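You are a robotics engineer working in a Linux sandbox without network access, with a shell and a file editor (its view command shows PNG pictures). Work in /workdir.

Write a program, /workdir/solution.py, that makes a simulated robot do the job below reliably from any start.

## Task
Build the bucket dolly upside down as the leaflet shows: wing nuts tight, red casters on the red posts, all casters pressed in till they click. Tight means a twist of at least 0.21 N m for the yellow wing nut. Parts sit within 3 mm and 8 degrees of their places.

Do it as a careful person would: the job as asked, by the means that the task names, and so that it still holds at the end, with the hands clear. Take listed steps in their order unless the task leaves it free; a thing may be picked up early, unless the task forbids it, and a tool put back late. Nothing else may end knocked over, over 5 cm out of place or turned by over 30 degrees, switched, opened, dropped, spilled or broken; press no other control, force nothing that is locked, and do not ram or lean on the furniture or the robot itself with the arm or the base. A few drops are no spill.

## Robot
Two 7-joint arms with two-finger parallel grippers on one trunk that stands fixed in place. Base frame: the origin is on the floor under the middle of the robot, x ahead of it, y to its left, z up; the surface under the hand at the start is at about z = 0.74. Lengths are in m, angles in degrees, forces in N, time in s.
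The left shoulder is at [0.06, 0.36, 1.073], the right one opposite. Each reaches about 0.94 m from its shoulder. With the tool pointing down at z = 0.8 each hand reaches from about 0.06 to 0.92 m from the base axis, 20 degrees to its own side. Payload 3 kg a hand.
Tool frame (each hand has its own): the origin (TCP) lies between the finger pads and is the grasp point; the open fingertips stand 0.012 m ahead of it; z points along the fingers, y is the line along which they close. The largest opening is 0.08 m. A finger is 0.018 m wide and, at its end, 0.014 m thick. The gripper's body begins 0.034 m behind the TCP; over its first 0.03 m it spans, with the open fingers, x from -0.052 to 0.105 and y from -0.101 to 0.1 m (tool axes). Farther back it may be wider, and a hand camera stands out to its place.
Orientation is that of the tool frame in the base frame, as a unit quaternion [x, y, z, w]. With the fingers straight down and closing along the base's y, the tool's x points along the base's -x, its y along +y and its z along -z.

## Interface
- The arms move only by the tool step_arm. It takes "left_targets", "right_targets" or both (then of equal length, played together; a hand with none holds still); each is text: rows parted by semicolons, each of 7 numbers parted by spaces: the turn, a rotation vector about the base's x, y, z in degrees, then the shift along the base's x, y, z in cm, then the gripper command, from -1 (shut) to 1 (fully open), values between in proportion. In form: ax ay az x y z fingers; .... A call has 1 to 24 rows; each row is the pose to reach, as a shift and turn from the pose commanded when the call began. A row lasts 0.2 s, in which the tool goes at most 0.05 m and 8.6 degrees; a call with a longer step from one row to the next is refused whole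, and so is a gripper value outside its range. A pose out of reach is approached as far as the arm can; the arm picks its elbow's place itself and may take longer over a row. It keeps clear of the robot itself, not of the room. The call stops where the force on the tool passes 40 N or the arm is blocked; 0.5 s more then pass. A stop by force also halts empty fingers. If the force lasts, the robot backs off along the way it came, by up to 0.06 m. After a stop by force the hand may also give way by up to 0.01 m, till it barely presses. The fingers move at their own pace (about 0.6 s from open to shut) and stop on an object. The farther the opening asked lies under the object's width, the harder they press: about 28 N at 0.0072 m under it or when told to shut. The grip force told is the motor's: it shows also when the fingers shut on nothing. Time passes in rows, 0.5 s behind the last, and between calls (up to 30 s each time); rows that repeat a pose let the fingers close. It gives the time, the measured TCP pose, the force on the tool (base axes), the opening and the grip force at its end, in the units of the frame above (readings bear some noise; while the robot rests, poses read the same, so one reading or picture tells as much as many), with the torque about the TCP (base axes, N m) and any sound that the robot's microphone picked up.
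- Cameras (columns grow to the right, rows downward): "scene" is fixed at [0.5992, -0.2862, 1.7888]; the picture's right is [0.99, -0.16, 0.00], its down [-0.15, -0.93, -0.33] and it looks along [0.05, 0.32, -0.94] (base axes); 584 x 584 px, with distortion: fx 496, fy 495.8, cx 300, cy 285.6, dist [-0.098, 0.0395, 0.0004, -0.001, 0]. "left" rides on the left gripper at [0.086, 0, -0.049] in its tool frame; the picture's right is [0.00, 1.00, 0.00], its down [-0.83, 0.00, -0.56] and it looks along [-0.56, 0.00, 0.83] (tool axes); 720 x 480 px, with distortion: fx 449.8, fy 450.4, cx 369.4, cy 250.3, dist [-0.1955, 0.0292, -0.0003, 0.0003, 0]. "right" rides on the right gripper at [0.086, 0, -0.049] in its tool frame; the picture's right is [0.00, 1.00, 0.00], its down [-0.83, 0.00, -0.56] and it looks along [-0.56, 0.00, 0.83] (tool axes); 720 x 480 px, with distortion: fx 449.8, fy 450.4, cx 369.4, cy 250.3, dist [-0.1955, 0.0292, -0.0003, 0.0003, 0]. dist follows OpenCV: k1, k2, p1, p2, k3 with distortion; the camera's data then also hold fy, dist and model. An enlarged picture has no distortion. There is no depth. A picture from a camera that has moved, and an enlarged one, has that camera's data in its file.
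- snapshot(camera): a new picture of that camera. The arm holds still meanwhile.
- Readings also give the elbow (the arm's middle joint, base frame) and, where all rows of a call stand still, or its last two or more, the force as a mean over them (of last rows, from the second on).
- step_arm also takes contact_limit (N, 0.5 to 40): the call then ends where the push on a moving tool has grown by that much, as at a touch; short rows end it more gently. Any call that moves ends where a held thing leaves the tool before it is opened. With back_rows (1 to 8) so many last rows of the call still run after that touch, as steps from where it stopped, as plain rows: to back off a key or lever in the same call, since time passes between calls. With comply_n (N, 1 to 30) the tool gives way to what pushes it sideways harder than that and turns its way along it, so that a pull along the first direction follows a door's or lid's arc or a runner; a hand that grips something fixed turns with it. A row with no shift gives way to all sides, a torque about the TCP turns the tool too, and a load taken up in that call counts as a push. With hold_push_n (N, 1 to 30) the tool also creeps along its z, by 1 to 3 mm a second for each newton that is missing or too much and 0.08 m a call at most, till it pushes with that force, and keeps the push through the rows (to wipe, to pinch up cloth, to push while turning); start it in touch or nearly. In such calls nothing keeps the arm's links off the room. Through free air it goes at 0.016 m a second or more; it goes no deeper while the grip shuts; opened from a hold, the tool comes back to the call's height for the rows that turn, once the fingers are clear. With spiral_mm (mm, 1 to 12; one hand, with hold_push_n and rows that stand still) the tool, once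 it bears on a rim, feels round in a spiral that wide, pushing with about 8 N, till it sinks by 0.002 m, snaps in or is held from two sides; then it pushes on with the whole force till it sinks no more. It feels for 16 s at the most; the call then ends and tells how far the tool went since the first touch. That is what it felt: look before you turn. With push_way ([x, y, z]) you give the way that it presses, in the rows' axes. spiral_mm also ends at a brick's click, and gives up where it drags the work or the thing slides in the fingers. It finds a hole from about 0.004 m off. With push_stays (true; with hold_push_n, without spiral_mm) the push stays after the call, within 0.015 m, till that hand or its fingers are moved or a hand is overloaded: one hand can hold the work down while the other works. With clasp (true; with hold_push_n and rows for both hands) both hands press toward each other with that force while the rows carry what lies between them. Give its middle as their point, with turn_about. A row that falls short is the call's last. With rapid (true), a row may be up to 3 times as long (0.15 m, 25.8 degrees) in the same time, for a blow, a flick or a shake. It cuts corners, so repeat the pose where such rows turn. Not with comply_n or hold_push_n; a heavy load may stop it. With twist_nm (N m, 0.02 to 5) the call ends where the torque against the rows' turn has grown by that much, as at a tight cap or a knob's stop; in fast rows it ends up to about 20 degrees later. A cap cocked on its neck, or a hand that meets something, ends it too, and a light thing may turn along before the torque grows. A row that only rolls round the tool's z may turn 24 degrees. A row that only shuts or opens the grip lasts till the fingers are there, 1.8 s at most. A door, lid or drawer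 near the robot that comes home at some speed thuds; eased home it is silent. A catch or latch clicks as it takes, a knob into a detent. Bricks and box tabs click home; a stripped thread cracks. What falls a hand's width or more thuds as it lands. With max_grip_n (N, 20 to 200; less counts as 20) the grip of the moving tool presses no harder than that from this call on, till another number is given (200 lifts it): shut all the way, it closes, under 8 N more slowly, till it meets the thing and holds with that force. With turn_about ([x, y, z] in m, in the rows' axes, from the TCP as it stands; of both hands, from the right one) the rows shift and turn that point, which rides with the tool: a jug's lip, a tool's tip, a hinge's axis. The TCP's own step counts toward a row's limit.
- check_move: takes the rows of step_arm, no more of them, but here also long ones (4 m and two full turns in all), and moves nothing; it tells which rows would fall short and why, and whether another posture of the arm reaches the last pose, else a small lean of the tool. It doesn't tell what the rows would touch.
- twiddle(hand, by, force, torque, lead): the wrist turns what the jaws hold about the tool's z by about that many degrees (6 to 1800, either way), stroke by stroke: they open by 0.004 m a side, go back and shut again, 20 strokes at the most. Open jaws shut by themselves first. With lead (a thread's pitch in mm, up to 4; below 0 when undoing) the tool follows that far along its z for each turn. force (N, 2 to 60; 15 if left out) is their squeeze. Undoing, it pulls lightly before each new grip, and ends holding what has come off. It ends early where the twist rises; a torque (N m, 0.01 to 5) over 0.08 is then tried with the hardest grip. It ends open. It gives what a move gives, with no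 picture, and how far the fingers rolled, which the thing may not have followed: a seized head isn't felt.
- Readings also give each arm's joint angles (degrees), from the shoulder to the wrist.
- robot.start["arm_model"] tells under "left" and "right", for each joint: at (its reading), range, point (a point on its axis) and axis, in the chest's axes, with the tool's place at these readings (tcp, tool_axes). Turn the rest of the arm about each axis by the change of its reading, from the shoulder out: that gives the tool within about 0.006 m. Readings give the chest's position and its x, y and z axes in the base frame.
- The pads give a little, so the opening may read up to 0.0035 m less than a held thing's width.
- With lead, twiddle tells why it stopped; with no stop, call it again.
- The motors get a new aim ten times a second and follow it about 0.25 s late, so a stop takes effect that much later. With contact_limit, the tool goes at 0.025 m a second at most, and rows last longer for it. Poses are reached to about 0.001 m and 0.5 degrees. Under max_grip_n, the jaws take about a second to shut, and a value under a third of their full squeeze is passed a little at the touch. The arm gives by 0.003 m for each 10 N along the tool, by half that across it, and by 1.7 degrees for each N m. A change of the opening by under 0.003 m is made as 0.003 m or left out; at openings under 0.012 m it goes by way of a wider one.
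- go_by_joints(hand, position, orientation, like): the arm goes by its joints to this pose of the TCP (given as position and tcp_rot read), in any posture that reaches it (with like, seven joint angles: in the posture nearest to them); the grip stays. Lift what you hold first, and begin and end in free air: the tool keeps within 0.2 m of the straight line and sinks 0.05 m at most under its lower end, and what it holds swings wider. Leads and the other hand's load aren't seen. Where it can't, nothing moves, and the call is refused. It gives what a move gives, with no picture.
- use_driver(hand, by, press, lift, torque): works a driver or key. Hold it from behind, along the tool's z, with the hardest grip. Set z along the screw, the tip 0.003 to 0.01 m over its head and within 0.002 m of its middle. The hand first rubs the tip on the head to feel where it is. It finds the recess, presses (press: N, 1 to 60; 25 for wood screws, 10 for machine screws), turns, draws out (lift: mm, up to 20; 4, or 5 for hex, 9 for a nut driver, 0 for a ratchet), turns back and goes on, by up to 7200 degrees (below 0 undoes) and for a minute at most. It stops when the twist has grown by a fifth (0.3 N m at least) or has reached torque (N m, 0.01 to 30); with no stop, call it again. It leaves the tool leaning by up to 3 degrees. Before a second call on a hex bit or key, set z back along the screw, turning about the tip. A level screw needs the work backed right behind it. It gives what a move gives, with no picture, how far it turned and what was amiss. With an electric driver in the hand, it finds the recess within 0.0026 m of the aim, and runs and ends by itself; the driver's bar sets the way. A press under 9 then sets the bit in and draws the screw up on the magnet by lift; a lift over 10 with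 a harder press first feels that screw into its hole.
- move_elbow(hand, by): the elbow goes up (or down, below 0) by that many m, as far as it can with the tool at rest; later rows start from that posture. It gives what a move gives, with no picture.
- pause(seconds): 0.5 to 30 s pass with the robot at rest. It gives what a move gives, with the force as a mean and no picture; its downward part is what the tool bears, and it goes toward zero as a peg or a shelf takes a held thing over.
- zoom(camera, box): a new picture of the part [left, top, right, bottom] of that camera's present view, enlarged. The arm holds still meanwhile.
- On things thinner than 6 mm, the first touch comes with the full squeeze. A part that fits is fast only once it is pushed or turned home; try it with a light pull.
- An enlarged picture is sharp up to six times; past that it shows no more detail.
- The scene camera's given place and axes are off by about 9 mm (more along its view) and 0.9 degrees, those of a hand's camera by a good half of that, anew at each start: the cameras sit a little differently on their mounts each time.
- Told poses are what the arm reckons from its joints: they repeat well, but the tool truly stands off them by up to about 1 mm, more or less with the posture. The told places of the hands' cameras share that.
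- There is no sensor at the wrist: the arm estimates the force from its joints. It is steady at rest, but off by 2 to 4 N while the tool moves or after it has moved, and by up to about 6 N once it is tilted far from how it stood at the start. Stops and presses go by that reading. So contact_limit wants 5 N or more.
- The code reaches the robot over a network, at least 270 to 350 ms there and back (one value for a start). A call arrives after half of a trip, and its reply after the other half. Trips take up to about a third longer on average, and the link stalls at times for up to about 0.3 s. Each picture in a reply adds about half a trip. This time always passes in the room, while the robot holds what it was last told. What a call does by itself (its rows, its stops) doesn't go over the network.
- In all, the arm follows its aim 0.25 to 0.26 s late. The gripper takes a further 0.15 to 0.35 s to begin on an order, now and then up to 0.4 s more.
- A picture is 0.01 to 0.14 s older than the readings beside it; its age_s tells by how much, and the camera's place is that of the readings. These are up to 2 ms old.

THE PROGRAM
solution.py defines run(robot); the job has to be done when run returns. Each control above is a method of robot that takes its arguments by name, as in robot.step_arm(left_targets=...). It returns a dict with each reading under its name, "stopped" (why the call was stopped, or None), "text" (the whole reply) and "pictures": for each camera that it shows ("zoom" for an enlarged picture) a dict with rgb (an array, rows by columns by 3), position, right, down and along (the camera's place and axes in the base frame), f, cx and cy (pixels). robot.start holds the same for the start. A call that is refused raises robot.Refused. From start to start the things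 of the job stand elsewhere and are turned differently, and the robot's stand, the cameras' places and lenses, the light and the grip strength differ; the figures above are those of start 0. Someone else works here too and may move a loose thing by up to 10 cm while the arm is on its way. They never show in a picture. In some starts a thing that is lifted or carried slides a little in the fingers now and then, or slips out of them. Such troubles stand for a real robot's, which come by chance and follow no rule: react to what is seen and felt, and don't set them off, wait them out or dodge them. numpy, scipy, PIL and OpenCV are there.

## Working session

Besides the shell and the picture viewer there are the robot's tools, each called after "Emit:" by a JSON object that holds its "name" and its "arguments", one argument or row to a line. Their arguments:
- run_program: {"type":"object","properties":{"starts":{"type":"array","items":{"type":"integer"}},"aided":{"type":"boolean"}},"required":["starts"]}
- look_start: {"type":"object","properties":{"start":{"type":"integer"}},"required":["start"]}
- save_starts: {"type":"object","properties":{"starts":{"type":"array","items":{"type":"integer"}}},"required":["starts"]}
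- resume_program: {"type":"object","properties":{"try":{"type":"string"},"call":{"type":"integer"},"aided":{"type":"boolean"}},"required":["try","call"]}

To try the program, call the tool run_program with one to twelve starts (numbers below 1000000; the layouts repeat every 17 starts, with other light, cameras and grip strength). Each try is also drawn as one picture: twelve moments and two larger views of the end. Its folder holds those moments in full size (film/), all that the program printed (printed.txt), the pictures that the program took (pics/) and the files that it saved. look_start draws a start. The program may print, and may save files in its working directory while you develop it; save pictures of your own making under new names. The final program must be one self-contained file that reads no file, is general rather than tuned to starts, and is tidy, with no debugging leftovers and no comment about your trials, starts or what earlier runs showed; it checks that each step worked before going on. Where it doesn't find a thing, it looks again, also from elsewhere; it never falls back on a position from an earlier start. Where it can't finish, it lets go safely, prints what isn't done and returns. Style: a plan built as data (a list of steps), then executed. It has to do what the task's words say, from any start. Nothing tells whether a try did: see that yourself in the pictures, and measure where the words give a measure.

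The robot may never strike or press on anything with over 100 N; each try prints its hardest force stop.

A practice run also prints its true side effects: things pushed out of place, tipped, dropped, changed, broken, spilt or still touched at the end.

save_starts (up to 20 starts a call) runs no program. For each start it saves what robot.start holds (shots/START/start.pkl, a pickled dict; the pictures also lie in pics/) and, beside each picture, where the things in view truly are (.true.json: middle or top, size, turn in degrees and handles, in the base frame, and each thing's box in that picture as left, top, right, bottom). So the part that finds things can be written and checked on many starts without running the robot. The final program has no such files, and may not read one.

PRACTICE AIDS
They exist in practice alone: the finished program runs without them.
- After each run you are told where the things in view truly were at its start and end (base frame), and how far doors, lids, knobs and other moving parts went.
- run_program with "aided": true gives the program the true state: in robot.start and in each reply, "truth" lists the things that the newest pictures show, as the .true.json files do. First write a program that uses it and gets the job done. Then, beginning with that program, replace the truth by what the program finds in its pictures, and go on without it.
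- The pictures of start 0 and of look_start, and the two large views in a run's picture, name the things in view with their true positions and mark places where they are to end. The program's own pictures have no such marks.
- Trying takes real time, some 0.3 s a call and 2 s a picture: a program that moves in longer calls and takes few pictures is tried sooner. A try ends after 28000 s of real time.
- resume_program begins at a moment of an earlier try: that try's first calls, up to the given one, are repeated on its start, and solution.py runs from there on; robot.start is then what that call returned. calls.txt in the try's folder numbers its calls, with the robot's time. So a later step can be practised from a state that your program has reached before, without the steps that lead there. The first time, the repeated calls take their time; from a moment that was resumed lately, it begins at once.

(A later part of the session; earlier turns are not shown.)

```bash
cd /workdir; cat src/h_world.py
```

```text
# ---------------------------------------------------------------- what is on the table

WORK_MIDDLE = np.array([0.75, 0.0, TABLE])
ON_TABLE = [(np.eye(3), 360)]
SEEN, SURE = 0.42, 0.62
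TINTS = {"base": (-0.32, 0.47), "socket tray": (-0.02, -0.01)}

Scan = namedtuple("Scan", "view centre span hand")


class Thing:
    def __init__(self, kind, at):
        self.kind, self.shape, self.at = kind, SHAPES[kind], at
        self.misses = 0

    @property
    def core(self):
        return apply(self.at, self.shape.core)

    def floor_under(self, point):
        """The height of this thing's core solid if the point lies over it, else of the table."""
        solid = self.shape.solids[0]
        local = np.r_[apply(inverse(self.at), point)[:2], self.shape.core[2]]
        return TABLE + solid.rings[..., 2].max() * np.all(solid.normals @ local < solid.offsets)

    def balance(self, view, trust):
        """Lets a thing of known tint teach the camera its colour cast."""
        if self.kind in TINTS:
            view.balance(apply(self.at, sight_of(self.shape, self.at, view).face), TINTS[self.kind], trust)

    def stamp(self, heights):
        """Raises a map of heights to this thing's top."""
        for solid in self.shape.solids:
            corners = apply(self.at, solid.rings.reshape(-1, 3))
            (x0, y0), (x1, y1) = ROOM.cells(corners.min(axis=0)), ROOM.cells(corners.max(axis=0))
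            cells = np.dstack(np.mgrid[x0:x1 + 1, y0:y1 + 1]) * ROOM.step + ROOM.low
            normals = solid.normals @ self.at[:3, :3].T
            rise = np.where(np.abs(normals[:, 2]) < 1e-6, 1e-6, normals[:, 2])
            z = (solid.offsets + normals @ self.at[:3, 3] - cells @ normals[:, :2].T) / rise
            top, bottom = z[..., rise > 0].min(axis=2), z[..., rise < 0].max(axis=2)
            patch = heights[x0:x1 + 1, y0:y1 + 1]
            np.maximum(patch, np.where(top > bottom, top, 0), out=patch)

    def outline(self, view):
        """The cells of the table that the thing covers in the picture."""
        mask = np.zeros(ROOM.size, np.uint8)
        for solid in self.shape.solids:
            x, y = ROOM.cells(on_plane(apply(self.at, solid.rings.reshape(-1, 3)), view.eye, TABLE))
            cv2.fillConvexPoly(mask, cv2.convexHull(np.int32(np.c_[y, x])), 1)
        return mask


class Seated(Thing):
    """A part that goes where the base goes."""

    def __init__(self, kind, at, base):
        self.base = base
        super().__init__(kind, at)

    @property
    def at(self):
        return self.base.at @ self.on_base

    @at.setter
    def at(self, at):
        self.on_base = inverse(self.base.at) @ at


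def distance_inside(mask):
    return cv2.distanceTransform(np.uint8(mask), cv2.DIST_L2, 5) * ROOM.step


def slid_to(at, point, eye, height):
    """The pose moved along the line of sight till that point of it has the height."""
    return shift(*(on_plane(point, eye, height) - point)) @ at


def doubt_of(at):
    return spread((1, 1, 15), (6, 6, 0.7)) if tilt(at) < 6 else spread(12, (8, 8, 5))


def find_base(view, centre, span, like=np.eye(4)):
    """The base's pose in a picture, told apart from its turned likenesses by the red posts, else by a former pose."""
    shape, anywhere = SHAPES["base"], np.ones(ROOM.size, np.uint8)
    view.blockers = []
    found = [fit(shape, at, [view], (10, 8, 6, 4, 3, 3), UPRIGHT)
             for at in candidates(view, shape, ON_TABLE, TABLE, centre, span, anywhere, anywhere, 3)]
    at = max(found, key=lambda p: likeness(shape, p, view), default=None)
    if at is None or likeness(shape, at, view) < 0.3:
        return None
    rim = np.array([15 * MM * toward(angle) + height * Z for angle in ANY_TURN for height in (0.045, 0.055, POST_TOP)])

    def evidence(turned):
        pixels = view.pixels(np.vstack([apply(turned @ post, rim) for post, colour in zip(POSTS, POST_COLOURS) if colour == "red"]))
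        red = nearest(view.colours, pixels)[:, COLOURS.index("red")]
        return np.mean((red - 0.15) * view.inside(pixels)) - turn_between(turned, like) / 3600

    return max((at @ spin(Z, 72 * k) for k in range(5)), key=evidence)


def share_in_sight(thing, view):
    """How much of the thing lies in the picture with no blocker before it."""
    points = apply(thing.at, sight_of(thing.shape, thing.at, view).face)
    ahead = (points - view.eye) @ view.place[:3, 2] > 0.03
    return float(np.mean(ahead & view.inside(view.pixels(points)) & view.shows(points)))


def overlap(a, b):
    return any(np.mean(one.shape.depth(apply(inverse(one.at) @ other.at, evenly(other.shape.points, 80))) > -MM) > 0.2
               or length(one.core - other.core) < 0.012 for one, other in ((a, b), (b, a)))


class World:
    def __init__(self):
        self.base = None
        self.trays, self.loose, self.phantoms = [], [], []
        self.built = {}
        self.table = self.bulky = self.ground = None

    def parts(self):
        return self.loose + list(self.built.values())

    def things(self):
        return [self.base] + self.trays + self.parts()

    def missing(self, kind):
        return KINDS[kind].count - sum(part.kind == kind for part in self.parts())

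    def open_seats(self, kind):
        return [seat for seat in SEATS if seat.kind == kind and seat not in self.built
                and (seat not in BENEATH or BENEATH[seat] in self.built)]

    def forget(self, part):
        if part in self.loose:
            self.loose.remove(part)
        for seat in [seat for seat, seated in self.built.items() if seated is part]:
            del self.built[seat]

    def floor_at(self, point):
        return max(thing.floor_under(point) for thing in [self.base] + self.trays)

    def heights(self, without=()):
        """The height of everything but the given things, cell by cell."""
        heights = self.ground.copy()
        for thing in self.things():
            if thing not in without:
                thing.stamp(heights)
        return heights

    def cups(self):
        return [(seat, tray) for tray in self.trays if tray.kind == "caster tray" for seat in CUP_SEATS]

    def holders(self):
        """The cups and fitted sockets that take a caster's stem, with the thing that each is on."""
        return self.cups() + [(seat, self.base) for seat in self.open_seats("red caster") + self.open_seats("grey caster")]

    def block_view(self, view, point, radius, hand=()):
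        """Tells the view what may hide a thing of that radius at the point; the thing itself doesn't."""
        view.blockers = list(hand)
        for thing in self.things():
            away = thing.core - point
            aside = length(np.cross(away, unit(view.eye - point)))
            if length(away) > 3 * MM and aside < radius + 1.3 * thing.shape.radius:
                view.blockers.append((thing.shape, thing.at))

    def map_table(self, view):
        """Finds the table top by the colour round the base; tells which of its cells show something else."""
        points = ROOM.points(TABLE)
        pixels = view.pixels(points)
        tint = sample(view.tint, pixels)
        away = np.linalg.norm(points - self.base.at[:3, 3], axis=2)
        ring = tint[(away > 0.13) & (away < 0.2) & (nearest(view.colours, pixels).max(axis=2) < 0.5)]
        bare = (np.abs(tint - np.median(ring, axis=0)) < (0.1, 0.12)).all(axis=2) & view.inside(pixels)
        bare = cv2.morphologyEx(np.uint8(bare), cv2.MORPH_OPEN, ROOM.disc(6 * MM))
        labels = ndimage.label(bare | (cv2.dilate(self.base.outline(view), ROOM.disc(0.02)) & (away < 0.125)))[0]
        sizes = np.bincount(labels.ravel()) * ROOM.step ** 2
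        near = np.unique(labels[(away < 0.3) & (labels > 0)])
        top = np.isin(labels, near[sizes[near] > 0.01])
        self.table = np.zeros(ROOM.size, np.uint8)
        cv2.fillConvexPoly(self.table, cv2.convexHull(cv2.findNonZero(np.uint8(top))), 1)
        return self.table & ~bare & 1

    def map_ground(self, view, covered):
        """Gives a height to the bulky things that aren't of the kit, and to all that lies beyond the table."""
        for thing in self.things():
            covered = covered & ~cv2.dilate(thing.outline(view), ROOM.disc(8 * MM)) & 1
        bulky = cv2.dilate(cv2.morphologyEx(covered, cv2.MORPH_OPEN, ROOM.disc(0.035)), ROOM.disc(0.03)) & covered
        paper = nearest(view.colours, view.pixels(ROOM.points(TABLE)))[..., COLOURS.index("white")]
        labels, count = ndimage.label(bulky)
        tops = np.r_[0, np.where(ndimage.mean(paper, labels, range(1, count + 1)) > 0.25, 0.35, 0.07)]
        near_side = np.maximum.accumulate(self.table[::-1], axis=0)[::-1]
        beyond = np.clip(1.6 * (distance_inside(1 - near_side) - 0.05), 0, 0.2)
        self.bulky = bulky
        self.ground = np.float32(TABLE + beyond + np.minimum(0.01 + 3 * distance_inside(bulky), tops[labels]))

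    @staticmethod
    def settle_tray(tray, view, reaches):
        """Fits the tray to the picture; tells how well."""
        starts = [tray.at @ shift(*5 * MM * way) for way in (0 * X, X, -X, Y, -Y)]
        options = [fit(tray.shape, at, [view], reaches, spread((0.02, 0.02, 3), (8, 8, 0.3))) for at in starts]
        qualities = [match_quality(tray.shape, at, view, 1.0) - 0.015 * (k > 0) for k, at in enumerate(options)]
        if max(qualities) > 0.3:
            tray.at = options[int(np.argmax(qualities))]
        return max(qualities)

    def find_trays(self, view):
        """Finds the trays, each the way round in which its pegs or cups show."""
        def evidence(shape, at):
            met, due, _ = edge_tally(shape, at, view, 1.0)
            return met - 0.45 * due

        self.trays = []
        inner = distance_inside(self.table) > 0.03
        for kind in ("socket tray", "caster tray"):
            view.blockers = []
            trays = [Thing(kind, at) for at in candidates(view, SHAPES[kind], [(np.eye(3), 180)], TABLE, WORK_MIDDLE, 0.6,
                                                          inner, self.table, 2)]
            qualities = [self.settle_tray(tray, view, (6, 4, 3, 3)) for tray in trays]
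            if max(qualities, default=0) > 0.3:
                tray = trays[int(np.argmax(qualities))]
                tray.at = max((tray.at, tray.at @ spin(Z, 180)), key=lambda at: evidence(tray.shape, at))
                tray.balance(view, 1.0)
                self.trays.append(tray)

    def map_room(self, view):
        """Maps the table, the trays and what else stands there; tells which cells of the table are covered."""
        covered = self.map_table(view)
        self.find_trays(view)
        self.map_ground(view, covered)
        return covered

    def settle(self, kind, at, view, hand=()):
        """A part's rough pose, set on what bears it and fitted to the picture; and how well it fits."""
        shape = SHAPES[kind]
        core = apply(at, shape.core)
        if tilt(at) < 6 and kind.endswith("caster"):
            stands = [anchor.at @ seat.at @ shift(z=seat.rests_at) for seat, anchor in self.holders()]
            options = [(slid_to(at, at[:3, 3], view.eye, stand[2, 3]), stand) for stand in stands]
            at = next((p for p, stand in options if length(p[:3, 3] - stand[:3, 3]) < 0.012), at)
        else:
            above = core[2] - apply(at, shape.corners)[:, 2].min()
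            at = slid_to(at, core, view.eye, self.floor_at(core) + above)
        self.block_view(view, apply(at, shape.core), shape.radius, hand)
        view.blockers = [(s, p) for s, p in view.blockers if s is not shape or length(apply(p, s.core) - core) > 0.012]
        at = fit(shape, at, [view], COARSE, doubt_of(at))
        return likeness(shape, at, view), at

    def sightings(self, kind, scan, wanted, rests):
        """What may be parts of a kind that aren't known yet, each with how well it fits the picture."""
        shape = SHAPES[kind]
        free = cv2.erode(self.table, ROOM.disc(4 * MM)) & ~cv2.erode(self.bulky, ROOM.disc(0.03)) & 1
        for part in self.parts():
            free &= ~cv2.erode(part.outline(scan.view), ROOM.disc(2 * MM))
        rough = candidates(scan.view, shape, rests, scan.centre[2], scan.centre, scan.span, free, self.table,
                           3 + wanted * (2 if len(rests) == 1 else 5))
        return [(quality, Thing(kind, at)) for quality, at in (self.settle(kind, at, scan.view, scan.hand) for at in rough)]

    def distinct(self, sightings, least):
        """The best sightings that overlap neither each other nor a known part; those once disproved count for less."""
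        def credit(sighting):
            return sighting[0] - 0.2 * sum(length(sighting[1].core - ghost.core) < 0.01 and ghost.kind == sighting[1].kind
                                           for ghost in self.phantoms)
        chosen = []
        for sighting in sorted(sightings, key=credit, reverse=True):
            if credit(sighting) > least and not any(overlap(sighting[1], other) for other in self.parts() + chosen):
                chosen.append(sighting[1])
        return chosen

    def seek(self, kind, scans, wanted, found=(), enough=SURE):
        """Adds up to so many parts of a kind from the scans, trying their usual ways to lie before the rare ones."""
        found = list(found)
        for (rests, doubt), scan in itertools.product(((KINDS[kind].rests, 0), (KINDS[kind].tumbled, 0.08)), scans):
            if len(self.distinct(found, enough)) < wanted:
                found += [(quality - doubt, part) for quality, part in self.sightings(kind, scan, wanted, rests)]
        added = self.distinct(found, SEEN)[:wanted]
        self.loose += added
        return added

    def fit_in_seat(self, seat, view):
        """How well a part in the seat fits the picture, whichever way it is turned, and its pose."""
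        shape, home = SHAPES[seat.kind], self.base.at @ seat.at
        starts = [home @ shift(z=height) @ spin(Z, angle) for angle in seat.turns for height in {0, seat.rests_at}]
        starts = sorted(starts, key=lambda at: -match_quality(shape, at, view, 1.5))[:3]
        fitted = [fit(shape, at, [view], COARSE[3:], spread((1, 1, 15), 1)) for at in starts]
        return max(((likeness(shape, at, view), at) for at in fitted), key=lambda pair: pair[0])

    def look_in_seat(self, seat, view, hand=()):
        """Notes a part in an open seat if the picture shows one there."""
        shape = SHAPES[seat.kind]
        self.block_view(view, apply(self.base.at @ seat.at, shape.core), shape.radius, hand)
        quality, at = self.fit_in_seat(seat, view)
        if quality > SEEN and self.sits(seat, at):
            self.built[seat] = Seated(seat.kind, at, self.base)

    def note_seated(self, part):
        """Counts a loose part as built if it is in an open seat of its kind; gives that seat."""
        seat = next((seat for seat in self.open_seats(part.kind) if self.sits(seat, part.at)), None)
        if seat is not None:
            self.forget(part)
            self.built[seat] = Seated(part.kind, part.at, self.base)
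        return seat

    def refit(self, thing, view, hand=()):
        """Fits a known thing anew to a close picture; tells how well it shows there."""
        self.block_view(view, thing.core, thing.shape.radius, hand)
        if thing in self.trays:
            quality = self.settle_tray(thing, view, (4, 3, 2, 1.5))
            thing.balance(view, 0.5 * (quality > SEEN))
            return quality
        doubt = spread((0.02, 0.02, 2), (5, 5, 1)) if thing is self.base else doubt_of(thing.at)
        attempts = [(0, FINE, doubt, 0), (0, COARSE, doubt, 0)] + [(0, COARSE, spread(12, 8), 0.06)] * (thing is not self.base)
        attempts += [(angle, COARSE, doubt, 0.03) for angle in ((-1.5, 1.5, -3.5, 3.5) if thing is self.base else (-20, 20, -40, 40))]
        quality, best = 0.0, thing.at
        for k, (angle, reaches, doubt, handicap) in enumerate(attempts):
            if k < 2 or quality < 0.76:
                at = fit(thing.shape, pose(turn(Z, angle) @ thing.at[:3, :3], thing.at[:3, 3]), [view], reaches, doubt)
                quality, best = max((quality, best), (likeness(thing.shape, at, view) - handicap, at), key=lambda pair: pair[0])
        for seat in self.open_seats(thing.kind) if thing in self.loose else ():
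            if quality < 0.76 and length((self.base.at @ seat.at - thing.at)[:3, 3]) < 0.015:
                quality, best = max((quality, best), self.fit_in_seat(seat, view), key=lambda pair: pair[0])
        if quality > SEEN:
            thing.at = best
        return quality

    def follow_base(self, pivot, view, hand):
        """Finds the base after it may have been dragged clockwise round the pivot; tells by how many degrees."""
        base, home = self.base, self.base.at
        self.block_view(view, base.core, base.shape.radius, hand)
        starts = [shift(*pivot) @ spin(Z, -angle) @ shift(*-pivot) @ home for angle in range(0, 25, 3)]
        fitted = [fit(base.shape, at, [view], COARSE, spread((0.02, 0.02, 2), (5, 5, 1))) for at in starts]
        base.at = max(fitted, key=lambda at: likeness(base.shape, at, view) - 0.002 * turn_between(at, home))
        return wrapped(heading(home[:3, 0]) - heading(base.at[:3, 0]))

    def pin_base(self, seat, view, hand):
        """Shifts the base to where the socket under a caster's seat shows in a close picture; tells whether it shows."""
        if seat not in CASTER_SEATS:
            return False
        shape, home = SHAPES["socket"], self.base.at @ BENEATH[seat].at
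        self.block_view(view, apply(home, shape.core), shape.radius, hand)
        at = fit(shape, home, [view], COARSE, spread(0.02, (3, 3, 1)))
        if likeness(shape, at, view) < SURE:
            return False
        self.base.at = shift(*(at - home)[:3, 3]) @ self.base.at
        return True

    def in_sight(self, thing, view, hand=()):
        self.block_view(view, thing.core, thing.shape.radius, hand)
        return share_in_sight(thing, view)

    def review(self, view, hand):
        """Fits anew all that a close picture shows well; tells how well each fits."""
        view.blockers = list(hand)
        shown = [thing for thing in [self.base] + self.trays + self.loose
                 if share_in_sight(thing, view) > (0.7 if thing in self.loose else 0.1 if thing is self.base else 0.3)]
        return {thing: self.refit(thing, view, hand) for thing in shown}

    def sits(self, seat, at):
        """Whether a part at this pose is in the seat, pressed or screwed home or not yet."""
        local = inverse(self.base.at @ seat.at) @ at
        askew = min(abs(wrapped(heading(local[:3, 0]) - angle)) for angle in seat.turns) if seat in BRACE_SEATS else 0
        return (length(local[:2, 3]) < 3.2 * MM and -2 * MM < local[2, 3] < seat.rests_at + 2.2 * MM
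                and tilt(local) < (15 if seat in NUT_SEATS else 6) and askew < 5)
```

```bash
cd /workdir; grep -n "def " src/i_plan.py; sed -n '/def turning_room/,/^    def [a-z_]*(/p' src/i_plan.py; sed -n '/def way_cost/,/^    def [a-z_]*(/p' src/i_plan.py;  sed -n '/def choose_place/,/^    def [a-z_]*(/p' src/i_plan.py; sed -n '/def base_shift/,/^    def [a-z_]*(/p' src/i_plan.py
```

```text
5:def box_points(xs, ys, zs):
9:def carried(tools, points):
38:    def hover(self):
50:    def at(self):
66:def firm_grasps(kind):
78:def set_down_costs(kind, tools, width):
90:def makeshift_grasps(kind):
123:    def __init__(self, heights):
127:    def above(heights, points):
130:    def finger_room(self, tools, widths):
135:    def body_room(self, arm, tools):
146:    def __init__(self, world, arms):
150:    def strain(self, arm, relief, tools, widths, spare=0):
174:    def way_cost(arm, tools):
180:    def free_spots(self, relief):
199:    def floor_places(self, kind, relief, rests):
211:    def relays(self, kind, relief):
219:    def nearest_arm(self, point):
222:    def remoteness(self, point):
225:    def vacant(self, at):
231:    def seat_value(self, seat):
235:    def outlook(self, kind, with_relays, held=False):
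244:    def weigh_targets(self, kind, relief, relays):
261:    def tools_for(kind, poses, grasps):
267:    def buried(self, thing):
273:    def cheapest(self, arm, thing, relief, tools, widths, costs, spare=0):
281:    def firm_pick(self, arm, thing, relief, onward):
287:    def makeshift_pick(self, arm, thing, relief, onward):
303:    def choose_pick(self, things):
316:    def can_pick(self, things):
322:    def best_place(self, load, relief, targets, values):
333:    def choose_place(self, load, finish):
345:    def makeshift_place(self, load, relief):
359:    def lowest(self, load, place):
368:    def choose_handle(self, move):
382:    def choose_touch(self, caster):
393:    def feasible(choices, complaint):
399:    def turning_room(self, nut, point, opening):
413:    def route(self, arm, goal, width, load):
435:    def clear_moves(self, moves):
446:    def base_shift(self):
448:        def shortfall(move):
449:            def far(seats):
456:    def freeing_shift(self, part):
    def turning_room(self, nut, point, opening):
        """The arm that can turn farthest with its upright tool at the point over a nut, and its lowest and highest yaw."""
        relief, ranges = Relief(self.world.heights([nut])), []
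        for arm in self.arms:
            yaws = heading(point - arm.shoulder) + TWIST_MIDDLE * arm.side + np.arange(-150, 151, 10)
            tools = np.array([pose(pointing(yaw), point) for yaw in yaws])
            labels, count = ndimage.label(np.isfinite(self.strain(arm, relief, tools, opening - 2 * FINGER_SLACK)))
            for run in (yaws[labels == k + 1] for k in range(count)):
                ranges.append((np.ptp(run) + 100 * arm.posture(tools[0]).slack - 30 * self.way_cost(arm, tools).min(), arm, run))
        if not ranges or np.ptp(max(ranges, key=lambda entry: entry[0])[2]) < 190:
            raise Trouble("no hand has room to turn the nut")
        _, arm, run = max(ranges, key=lambda entry: entry[0])
        return arm, run[0], run[-1]

    def route(self, arm, goal, width, load):
    def way_cost(arm, tools):
        """A small cost for getting to these poses, so that a choice once made is kept."""
        far = np.linalg.norm(tools[..., :3, 3] - arm.pose[:3, 3], axis=-1)
        turned = np.sum(tools[..., :3, :3] * arm.pose[:3, :3], axis=(-2, -1))
        return 0.6 * ramp(far, 0.1, 0.6) + 0.6 * ramp(turned, 2.99, 2.93) + 0.6 * ramp(far, 0.075, 0.1)

    def free_spots(self, relief):
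    def choose_place(self, load, finish):
        """Where the held part goes next (to its seat only with finish), and the tool's pose for the part to end there."""
        world, relief = self.world, Relief(self.world.heights())
        seats = [seat for seat in world.open_seats(load.kind) if finish and self.vacant(world.base.at @ seat.at)]
        for with_relays, limit in ((False, GOOD_ENOUGH), (True, np.inf)):
            targets, values, _ = self.outlook(load.kind, with_relays, held=True)
            barred = [t.seat.kind == load.kind and t.seat not in seats for t in targets]
            place = self.best_place(load, relief, targets, np.where(barred, np.inf, values))
            if place.cost < limit:
                return place
        return self.makeshift_place(load, relief)

    def makeshift_place(self, load, relief):
    def base_shift(self):
        """How to move the base so that its studs and posts are within easy reach."""
        def shortfall(move):
            def far(seats):
                return np.array([self.remoteness(apply(self.world.base.at, seat.at[:3, 3]) + move) for seat in seats])
            return 10 * np.sum((far(NUT_SEATS) - 0.775).clip(0)) + np.sum((far(CASTER_SEATS) - 0.785).clip(0)) + 0.15 * length(move)

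        best = next(self.clear_moves(sorted(box_points(range(0, -201, -5), range(-60, 61, 10), [0]), key=shortfall)))
        return best if shortfall(best) < shortfall(np.zeros(3)) - 0.012 else None

    def freeing_shift(self, part):
```

```bash
cd /workdir; ls runs/041_start254; grep -ho "stopped[^|]*" runs/041_start*/log.txt | sed 's/[0-9.]\+/N/g' | sort | uniq -c | sort -rn | head -12; cat dev/wrap.py | head -120; sed -n 219,260p src/i_plan.py
```

```text
calls.txt
film.png
held
log.txt
ov
printed.txt
solution.py
st
     10 stopped
      7 stopped in row N (left hand): the torque grew by the amount asked; the commanded pose is now the measured one  p [N, -N, N] yaw -N F [-N, N, N] Tz N w N
      6 stopped in row N (right hand): the torque grew by the amount asked; the commanded pose is now the measured one  p [N, -N, N] yaw N F [-N, -N, N] Tz -N w N
      5 stopped in row N (left hand): the torque grew by the amount asked; the commanded pose is now the measured one  p [N, N, N] yaw -N F [-N, N, N] Tz N w N
      4 stopped in row N (right hand): the torque grew by the amount asked; the commanded pose is now the measured one  p [N, -N, N] yaw N F [-N, N, N] Tz -N w N
      4 stopped in row N (left hand): the torque grew by the amount asked; the commanded pose is now the measured one  p [N, -N, N] yaw -N F [-N, -N, N] Tz N w N
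      3 stopped in row N (right hand): the torque grew by the amount asked; the commanded pose is now the measured on  p [N, -N, N] yaw N F [-N, N, N] Tz N w N
      3 stopped in row N (right hand): the torque grew by the amount asked; the commanded pose is now the measured on  p [N, -N, N] yaw N F [-N, N, -N] Tz -N w N
      3 stopped in row N (left hand): the force on the tool changed by as much as was asked; the commanded pose now li  p [N, -N, N] yaw -N F [-N, N, N] Tz -N w N
      3 stopped in row N (left hand): the force on the tool changed by as much as was asked; the commanded pose now li  p [N, -N, N] yaw -N F [-N, -N, -N] Tz N w N
      2 stopped in row N (right hand): the torque grew by the amount asked; the commanded pose is now the measured one  p [N, -N, N] yaw N F [N, -N, N] Tz -N w N
      2 stopped in row N (right hand): the torque grew by the amount asked; the commanded pose is now the measured on  p [N, -N, N] yaw N F [-N, N, N] Tz -N w N


# ======== dev wrapper
import pickle, time, os, sys, traceback, resource
_T0 = time.time(); _LOG = open("log.txt", "a")
def log(*a):
    _LOG.write(" ".join(str(x) for x in a) + "\n"); _LOG.flush()
def _d(T): return f"{(T[:3,3]*1000).round(1).tolist()} yaw {heading(T[:3,0]):.1f} tilt {tilt(T):.1f}"
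def _td(a, T):
    y, l = yaw_and_lean(T); p = a.posture(T)
    return f"{a.name[0]} ({T[0,3]:.3f},{T[1,3]:.3f},{T[2,3]:.3f}) lean {length(l):.0f}@{heading(l):.0f} tw {p.twist:.0f} bend {p.bend:.0f} sl {p.slack*1e3:.0f}"
class _Robot:
    def __init__(s, r, n): s.r, s.n, s.Refused, s.start, s.t, s.truth, s.pic = r, n, r.Refused, dict(r.start), 0, None, 0
    def __getattr__(s, name):
        def call(**k):
            s.n += 1
            try: out = getattr(s.r, name)(**k)
            except s.r.Refused as e: log(f"    #{s.n} {name} REFUSED {e}"); raise
            s.t = out.get("time_s", s.t); s.truth = out.get("truth") or s.truth
            h = next((h for h in ("left", "right") if h + "_targets" in k), k.get("hand"))
            if h:
                o = {a: b for a, b in k.items() if "targets" not in a and a not in("position", "orientation")}
                if o or out.get("stopped") or out.get("heard") or VERBOSE or abs(out[h+'_ft_force'][2]) > 9:
                    log(f"    #{s.n} {name[:4]} {h[0]} {k.get(h+'_targets','').count(';')+1} {o} {(out.get('stopped') or '')[:110]} {out.get('heard') or ''} p {out[h+'_position']} yaw {yaw_and_lean(pose(Rotation.from_quat(out[h+'_tcp_rot']).as_matrix()))[0]:.1f} F {out[h+'_ft_force']} Tz {out[h+'_ft_torque'][2]} w {out[h+'_width']}" + (f" J {out[h+'_joint angles']}" if name[:4] == "go_b" else ""))
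                if "out of reach" in out["text"] or "spiral_mm" in k: log("      TEXT", out["text"][:500].replace("\n", " | "))
            if out.get("pictures"): log(f"    #{s.n} {name} {k}")
            return out
        return call
def _err(job, kind, at):
    T = job.robot.truth
    if not T: return ""
    c = apply(at, SHAPES[kind].middle); T = [t for t in T if t["name"].endswith(kind)]
    if not T: return ""
    t = min(T, key=lambda t: length(t["centre"] - c)); return f"err {((c - t['centre'])*1e3).round(1).tolist()} t{t['tilt']}"
def _hook(cls, name, after):
    f = getattr(cls, name)
    def g(self, *a, **k):
        t = time.process_time(); r = f(self, *a, **k); after(self, a, r, time.process_time() - t); return r
    setattr(cls, name, g)
_pick = lambda s, a, r, t: log(f"  pick {r.thing.kind} c{r.cost:.1f} w{(r.width or 0)*1e3:.0f}/{r.opening*1e3:.0f} {_td(r.arm, r.tool)} part {_d(r.thing.at)} [{t:.0f}s]")
for _n in ("choose_pick", "choose_handle", "choose_touch"): _hook(Planner, _n, _pick)
_hook(Planner, "choose_place", lambda s, a, r, t: log(f"  place {r.target.seat.name} c{r.cost:.1f} {_td(a[0].arm, r.tool)} t{tilt(r.target.at):.0f} [{t:.0f}s]"))
_hook(Planner, "freeing_shift", lambda s, a, r, t: log("  FREEING", r))
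_hook(Planner, "base_shift", lambda s, a, r, t: log("  shift", r))
_hook(Planner, "turning_room", lambda s, a, r, t: log("  room", r[0].name, round(r[1]), round(r[2])))
_hook(Planner, "route", lambda s, a, r, t: r is None and log("  NO ROUTE", _td(a[0], a[0].pose), _td(a[0], a[1])))
_hook(World, "review", lambda s, a, r, t: log("  review", " ".join(f"{k.kind[:8]}:{q:.2f}" for k, q in r.items()), "| base", _d(s.base.at), f"[{t:.0f}s]"))
_hook(World, "seek", lambda s, a, r, t: a[2] and log("  seek", a[0], a[2], [(p.core * 1e3).round().tolist() + [round(tilt(p.at))] for p in r], f"[{t:.0f}s]"))
_hook(World, "look_in_seat", lambda s, a, r, t: a[0] in s.built and log("  found in seat", a[0].name, _d(s.built[a[0]].on_base)))
_hook(World, "pin_base", lambda s, a, r, t: a[0] in CASTER_SEATS and log("  pin", r, _d(s.base.at)))
_hook(World, "follow_base", lambda s, a, r, t: log("  dragged", round(r, 1)))
_hook(World, "sits", lambda s, a, r, t: length((s.base.at @ a[0].at - a[1])[:3, 3]) < 0.03 and log("  sits", a[0].name, r, _d(inverse(s.base.at @ a[0].at) @ a[1])))
def _insp(s, a, r, t):
    v = a[0].last_view; s.world.block_view(v, r.core, r.shape.radius, s.hand(a[0]))
    log(f"  seen {r.kind} q {likeness(r.shape, r.at, v):.2f} {_d(r.at)} {_err(s, r.kind, r.at)} hand yaw {yaw_and_lean(a[0].pose)[0]:.1f}"); _snap(s, v, [(r.shape, r.at), (s.world.base.shape, s.world.base.at)])
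_hook(Job, "inspect", _insp)
_hook(Arm, "look", lambda s, a, r, t: setattr(s, "last_view", r))
_hook(Job, "calibrate", lambda s, a, r, t: log("  mount", six_of(a[0][0].camera.mount).round(4), _d(s.world.base.at), "cast", a[0][0].camera.cast.round(2), s.scene.cast.round(2)))
_hook(Arm, "grip", lambda s, a, r, t: a[0] == 0 and log(f"    shut w {s.width} F {s.force.tolist()}"))
_hook(Job, "grasp", lambda s, a, r, t: log(f"  grasped w {a[0].arm.width} f {a[0].arm.squeeze} joints {a[0].arm.joints.round().tolist()}"))
_sl = Job.settle_load
def _sl2(s, v):
    l = s.load; b = l.within; os.makedirs("held", exist_ok=True); pickle.dump((l.kind, b, l.arm.width), open(f"held/{s.robot.n}.pkl", "wb")); _sl(s, v); at = l.arm.pose @ l.within; d = six_of(l.within @ inverse(b)); v.blockers = l.arm.fingers()
    log(f"  held q {likeness(SHAPES[l.kind], at, v):.2f} turn {np.degrees(d[:3]).round(1).tolist()} shift {((l.within-b)[:3,3]*1e3).round(1).tolist()} {_err(s, l.kind, at)} joints {l.arm.joints.round().tolist()}"); _snap(s, v, [(SHAPES[l.kind], at)])
Job.settle_load = _sl2
def _snap(job, v, items):
    im = v.rgb[:, :, ::-1].copy(); os.makedirs("ov", exist_ok=True)
    for sh, at in items:
        px = v.pixels(apply(at, sh.points[sh.seen_edges(apply(inverse(at), v.eye))[0]]))
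        for p in px[v.inside(px)]: cv2.circle(im, (int(p[0] * 16), int(p[1] * 16)), 8, (0, 255, 0), -1, cv2.LINE_AA, 4)
    cv2.imwrite(f"ov/{job.robot.n:04}.jpg", im)
def _state(job):
    w, name = job.world, lambda x: x.name if isinstance(x, (Seat, Arm, Camera)) else x
    return dict(n=job.robot.n, done=[name(x) for x in job.done], mounts=[c.mount for c in (job.arms[0].camera, job.arms[1].camera, job.scene)],
                casts=[c.cast for c in (job.arms[0].camera, job.arms[1].camera, job.scene)],
                arms=[{k: v for k, v in vars(a).items() if k not in ("robot", "camera", "last_view", "parking", "ready")} for a in job.arms],
                base=w.base and w.base.at, trays=[(t.kind, t.at) for t in w.trays], loose=[(t.kind, t.at) for t in w.loose],
                built=[(s.name, t.on_base) for s, t in w.built.items()], maps=w.ground is not None and (np.packbits(w.table), np.packbits(w.bulky), np.float16(w.ground - TABLE)),
                load=job.load and (job.load.arm.name, job.load.kind, job.load.within, job.load.width))
def _restore(job, s):
    w = job.world; names = {x.name: x for x in SEATS + job.arms + [job.scene]}
    job.done |= {names.get(x, x) for x in s["done"]}
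    for c, m in zip((job.arms[0].camera, job.arms[1].camera, job.scene), s["mounts"]): c.mount = m
    for c, m in zip((job.arms[0].camera, job.arms[1].camera, job.scene), s.get("casts", [])): c.cast = m
    for a, v in zip(job.arms, s["arms"]): vars(a).update(v)
    w.base = Thing("base", s["base"]); w.trays = [Thing(*t) for t in s["trays"]]; w.loose = [Thing(*t) for t in s["loose"]]
    for n, at in s["built"]: w.built[names[n]] = Seated(names[n].kind, w.base.at @ at, w.base)
    w.table, w.bulky = (np.unpackbits(m)[:np.prod(ROOM.size)].reshape(ROOM.size) for m in s["maps"][:2]); w.ground = np.float32(s["maps"][2]) + np.float32(TABLE)
    if s["load"]: job.load = Load(names[s["load"][0]], *s["load"][1:])
_plan, _attempt, _run, _JOB = make_plan, attempt, run, []
def make_plan(job):
    _JOB.append(job)
    if RESUME: _restore(job, RESUME)
    return [s for s in _plan(job) if not any(s.name.startswith(k) for k in SKIP)]
class _Stop(BaseException): pass
def attempt(robot, name, action, *a):
    import gzip
    job = _JOB[0]; os.makedirs("st", exist_ok=True); pickle.dump(_state(job), gzip.open(f"st/{robot.n}.gz", "wb", 1))
    if (STOP and name.startswith(STOP)) or len(_TROUBLES) > MAX_TROUBLES: raise _Stop
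    log(f"== {name} [call {robot.n}, t {robot.t:.0f}, real {time.time()-_T0:.0f}, cpu {time.process_time():.0f}, mb {resource.getrusage(resource.RUSAGE_SELF).ru_maxrss//1024}]")
    def act(*a):
        try: action(*a)
        except (Trouble, robot.Refused) as e: log("  TROUBLE", e); _TROUBLES.append(e); raise
    return _attempt(robot, name, act, *a)
_TROUBLES = []
def run(robot):
    global RESUME
    import gzip
    if RESUME: RESUME = pickle.load(gzip.open("/workdir/runs/" + RESUME))
    r = _Robot(robot, RESUME["n"] if RESUME else 0)
    if RESUME:
        for h in ("left", "right"): r.start.update({f"{h}_{k}": v for k, v in dict(tcp_rot=[0,1,0,0], position=[.6,0,1], width=.08, gripper_force=0, ft_force=[0,0,0]).items()}, **{h + "_joint angles": [0]*7})
    try: _run(r)
    except _Stop: log("stopped")
    except Exception: log(traceback.format_exc()); raise
    log(f"end [call {r.n}, t {r.t:.0f}, real {time.time()-_T0:.0f}, cpu {time.process_time():.0f}]")
    def nearest_arm(self, point):
        return min(self.arms, key=lambda arm: length(point - arm.shoulder))

    def remoteness(self, point):
        return length((point - self.nearest_arm(point).shoulder)[:2])

    def vacant(self, at):
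        """Whether no loose part is in or over the mouth of a seat."""
        around = at[:3, 3] + np.array([radius * MM * toward(angle) for radius in (0, 10, 20) for angle in ANY_TURN[::2]])
        return not any(thing.shape.hides(apply(inverse(thing.at), around - 2 * MM * Z), apply(inverse(thing.at), around + Z)).any()
                       for thing in self.world.loose)

    def seat_value(self, seat):
        """Far casters come first, while the hand has room."""
        return 6 * (seat in CASTER_SEATS) * (0.9 - self.remoteness(apply(self.world.base.at, seat.at[:3, 3])))

    def outlook(self, kind, with_relays, held=False):
        """The targets for a kind of part, the cost that remains at each, and the least cost in all for each arm and grasp."""
        key = kind, with_relays, held
        if key not in self.outlooks:
            relays = self.relays(kind, Relief(self.world.heights())) if with_relays else []
            relief = Relief(self.world.heights([part for part in self.world.loose if part.kind == kind and not held]))
            self.outlooks[key] = self.weigh_targets(kind, relief, relays)
        return self.outlooks[key]

    def weigh_targets(self, kind, relief, relays):
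        base = self.world.base
        finals = [Target(seat, base, seat.at @ spin(Z, angle)) for seat in SEATS for angle in seat.turns
                  if seat.kind == kind and seat not in self.world.built]
        targets = finals + relays
        values = np.array([self.seat_value(final.seat) for final in finals] + [DEAD_END] * len(relays))
        if not targets:
            return targets, values, {arm: np.inf for arm in self.arms}
        tools, widths, own = self.tools_for(kind, [shift(z=t.seat.let_go_at) @ t.at for t in targets], firm_grasps(kind))
        costs = {arm: self.strain(arm, relief, tools, widths).min(axis=1) for arm in self.arms}
        for _ in range(4):
            onward = {arm: (costs[arm] + values[:, None]).min(axis=0) for arm in self.arms}
            again = np.min([(costs[arm] + own + onward[arm]).min(axis=1) for arm in self.arms], axis=0)
            values[len(finals):] = np.minimum(again[len(finals):] + RELAY_COST, DEAD_END)
        return targets, values, onward

    @staticmethod
```

```bash
cd /workdir; cat dev/nutrel.py; grep -n "^==\|TROUBLE" runs/041_start254/log.txt | tail -20; grep -n "^==\|TROUBLE" runs/041_start258/log.txt | tail -40
```

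```text
import re,glob,sys
import numpy as np
def w(a,p=180): return (a+p/2)%p-p/2
rows=[]
for f in sorted(sum((glob.glob(f'runs/{r}_start*/log.txt') for r in sys.argv[1:]),[])):
    cur=None; D={}
    for l in open(f):
        if l.startswith('=='):
            m=re.search(r'tighten wing nut (\d)',l); cur=m and int(m[1])
        elif cur:
            d=D.setdefault(cur,dict(seen=[],push=0))
            m=re.search(r'\| base \[.*\] yaw ([-\d.]+)',l)
            if m: by=float(m[1])
            m=re.search(r'seen nut q ([\d.]+) \[[^,]*, [^,]*, ([\d.]+)\] yaw ([-\d.]+).*hand yaw ([-\d.]+)',l)
            if m: d['seen'].append((float(m[3])-by,float(m[2]),w(float(m[3])-float(m[4])),by))
            m=re.search(r"'hold_push_n': ([\d.]+)",l)
            if m: d['push']=float(m[1])
    out=[]
    for k,d in D.items():
        s=d['seen']
        if len(s)>1:
            out.append(f"{(s[-1][0]-s[0][0])%180:4.0f} dz{s[0][1]-s[-1][1]:4.1f} lag{s[-1][2]:3.0f} db{w(s[-1][3]-s[-2][3]):+5.1f}")
    print(f[5:17],f"{d['push']:.1f}" if D else '',' | '.join(out))
1:== find the base and the table [call 0, t 0, real 0, cpu 1, mb 125]
5:== calibrate the hands' cameras [call 5, t 13, real 19, cpu 5, mb 233]
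12:== calibrate the hands' cameras [call 14, t 36, real 63, cpu 10, mb 233]
19:== find the parts [call 25, t 66, real 115, cpu 15, mb 233]
29:== draw the base within reach [call 31, t 79, real 176, cpu 32, mb 354]
43:== lay the brace over the studs [call 42, t 126, real 234, cpu 36, mb 354]
64:== set the wing nuts on the studs [call 58, t 170, real 306, cpu 49, mb 354]
88:== set the wing nuts on the studs [call 74, t 208, real 389, cpu 66, mb 354]
108:== set the wing nuts on the studs [call 88, t 247, real 461, cpu 79, mb 354]
127:== tighten wing nut 1 [call 102, t 278, real 517, cpu 89, mb 354]
170:  TROUBLE the left arm fell short
171:== get clear [call 158, t 413, real 747, cpu 98, mb 354]
172:  TROUBLE the left hand was held up
173:== find the parts [call 160, t 417, real 752, cpu 98, mb 354]
179:== tighten wing nut 1 [call 167, t 425, real 776, cpu 108, mb 354]
204:== tighten wing nut 2 [call 190, t 480, real 863, cpu 118, mb 354]
266:== tighten wing nut 3 [call 266, t 659, real 1198, cpu 140, mb 354]
42:== lay the brace over the studs [call 41, t 120, real 240, cpu 43, mb 353]
62:== set the wing nuts on the studs [call 57, t 165, real 325, cpu 59, mb 353]
81:== set the wing nuts on the studs [call 71, t 193, real 376, cpu 66, mb 353]
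87:  TROUBLE the nut isn't where it was
88:== get clear [call 73, t 209, real 420, cpu 82, mb 353]
89:== find the parts [call 75, t 217, real 425, cpu 82, mb 353]
96:== set the wing nuts on the studs [call 81, t 224, real 463, cpu 97, mb 384]
106:  TROUBLE the nut isn't in the fingers as meant
107:== get clear [call 87, t 260, real 499, cpu 106, mb 384]
109:== find the parts [call 89, t 262, real 501, cpu 106, mb 384]
115:== set the wing nuts on the studs [call 95, t 269, real 528, cpu 120, mb 400]
122:  TROUBLE the nut isn't where it was
123:== get clear [call 98, t 291, real 554, cpu 126, mb 400]
124:== find the parts [call 100, t 299, real 560, cpu 126, mb 400]
130:== set the wing nuts on the studs [call 105, t 303, real 585, cpu 140, mb 400]
137:  TROUBLE the nut isn't where it was
138:== get clear [call 108, t 334, real 624, cpu 156, mb 400]
139:== find the parts [call 110, t 342, real 629, cpu 156, mb 400]
145:== set the wing nuts on the studs [call 115, t 346, real 655, cpu 170, mb 418]
165:  TROUBLE the nut doesn't go into its place
166:== get clear [call 128, t 406, real 741, cpu 177, mb 418]
168:== set the wing nuts on the studs [call 130, t 409, real 746, cpu 177, mb 418]
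178:  TROUBLE the nut doesn't go into its place
179:== get clear [call 136, t 436, real 804, cpu 180, mb 418]
181:== set the wing nuts on the studs [call 138, t 438, real 809, cpu 180, mb 418]
192:  TROUBLE the nut doesn't go into its place
193:== get clear [call 144, t 465, real 865, cpu 184, mb 418]
195:== find the parts [call 146, t 468, real 870, cpu 184, mb 418]
209:== set the wing nuts on the studs [call 159, t 499, real 944, cpu 213, mb 432]
230:  TROUBLE the nut doesn't go into its place
231:== get clear [call 173, t 560, real 1045, cpu 219, mb 432]
233:== set the wing nuts on the studs [call 175, t 563, real 1050, cpu 219, mb 432]
247:  TROUBLE the nut doesn't go into its place
248:== get clear [call 183, t 597, real 1127, cpu 226, mb 432]
250:== set the wing nuts on the studs [call 185, t 599, real 1133, cpu 226, mb 432]
261:== set the wing nuts on the studs [call 193, t 612, real 1155, cpu 230, mb 432]
287:== set the wing nuts on the studs [call 213, t 660, real 1250, cpu 263, mb 458]
311:== tighten wing nut 1 [call 229, t 711, real 1338, cpu 274, mb 458]
360:== tighten wing nut 2 [call 290, t 850, real 1589, cpu 284, mb 458]
415:== tighten wing nut 3 [call 358, t 1000, real 1857, cpu 294, mb 458]
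```

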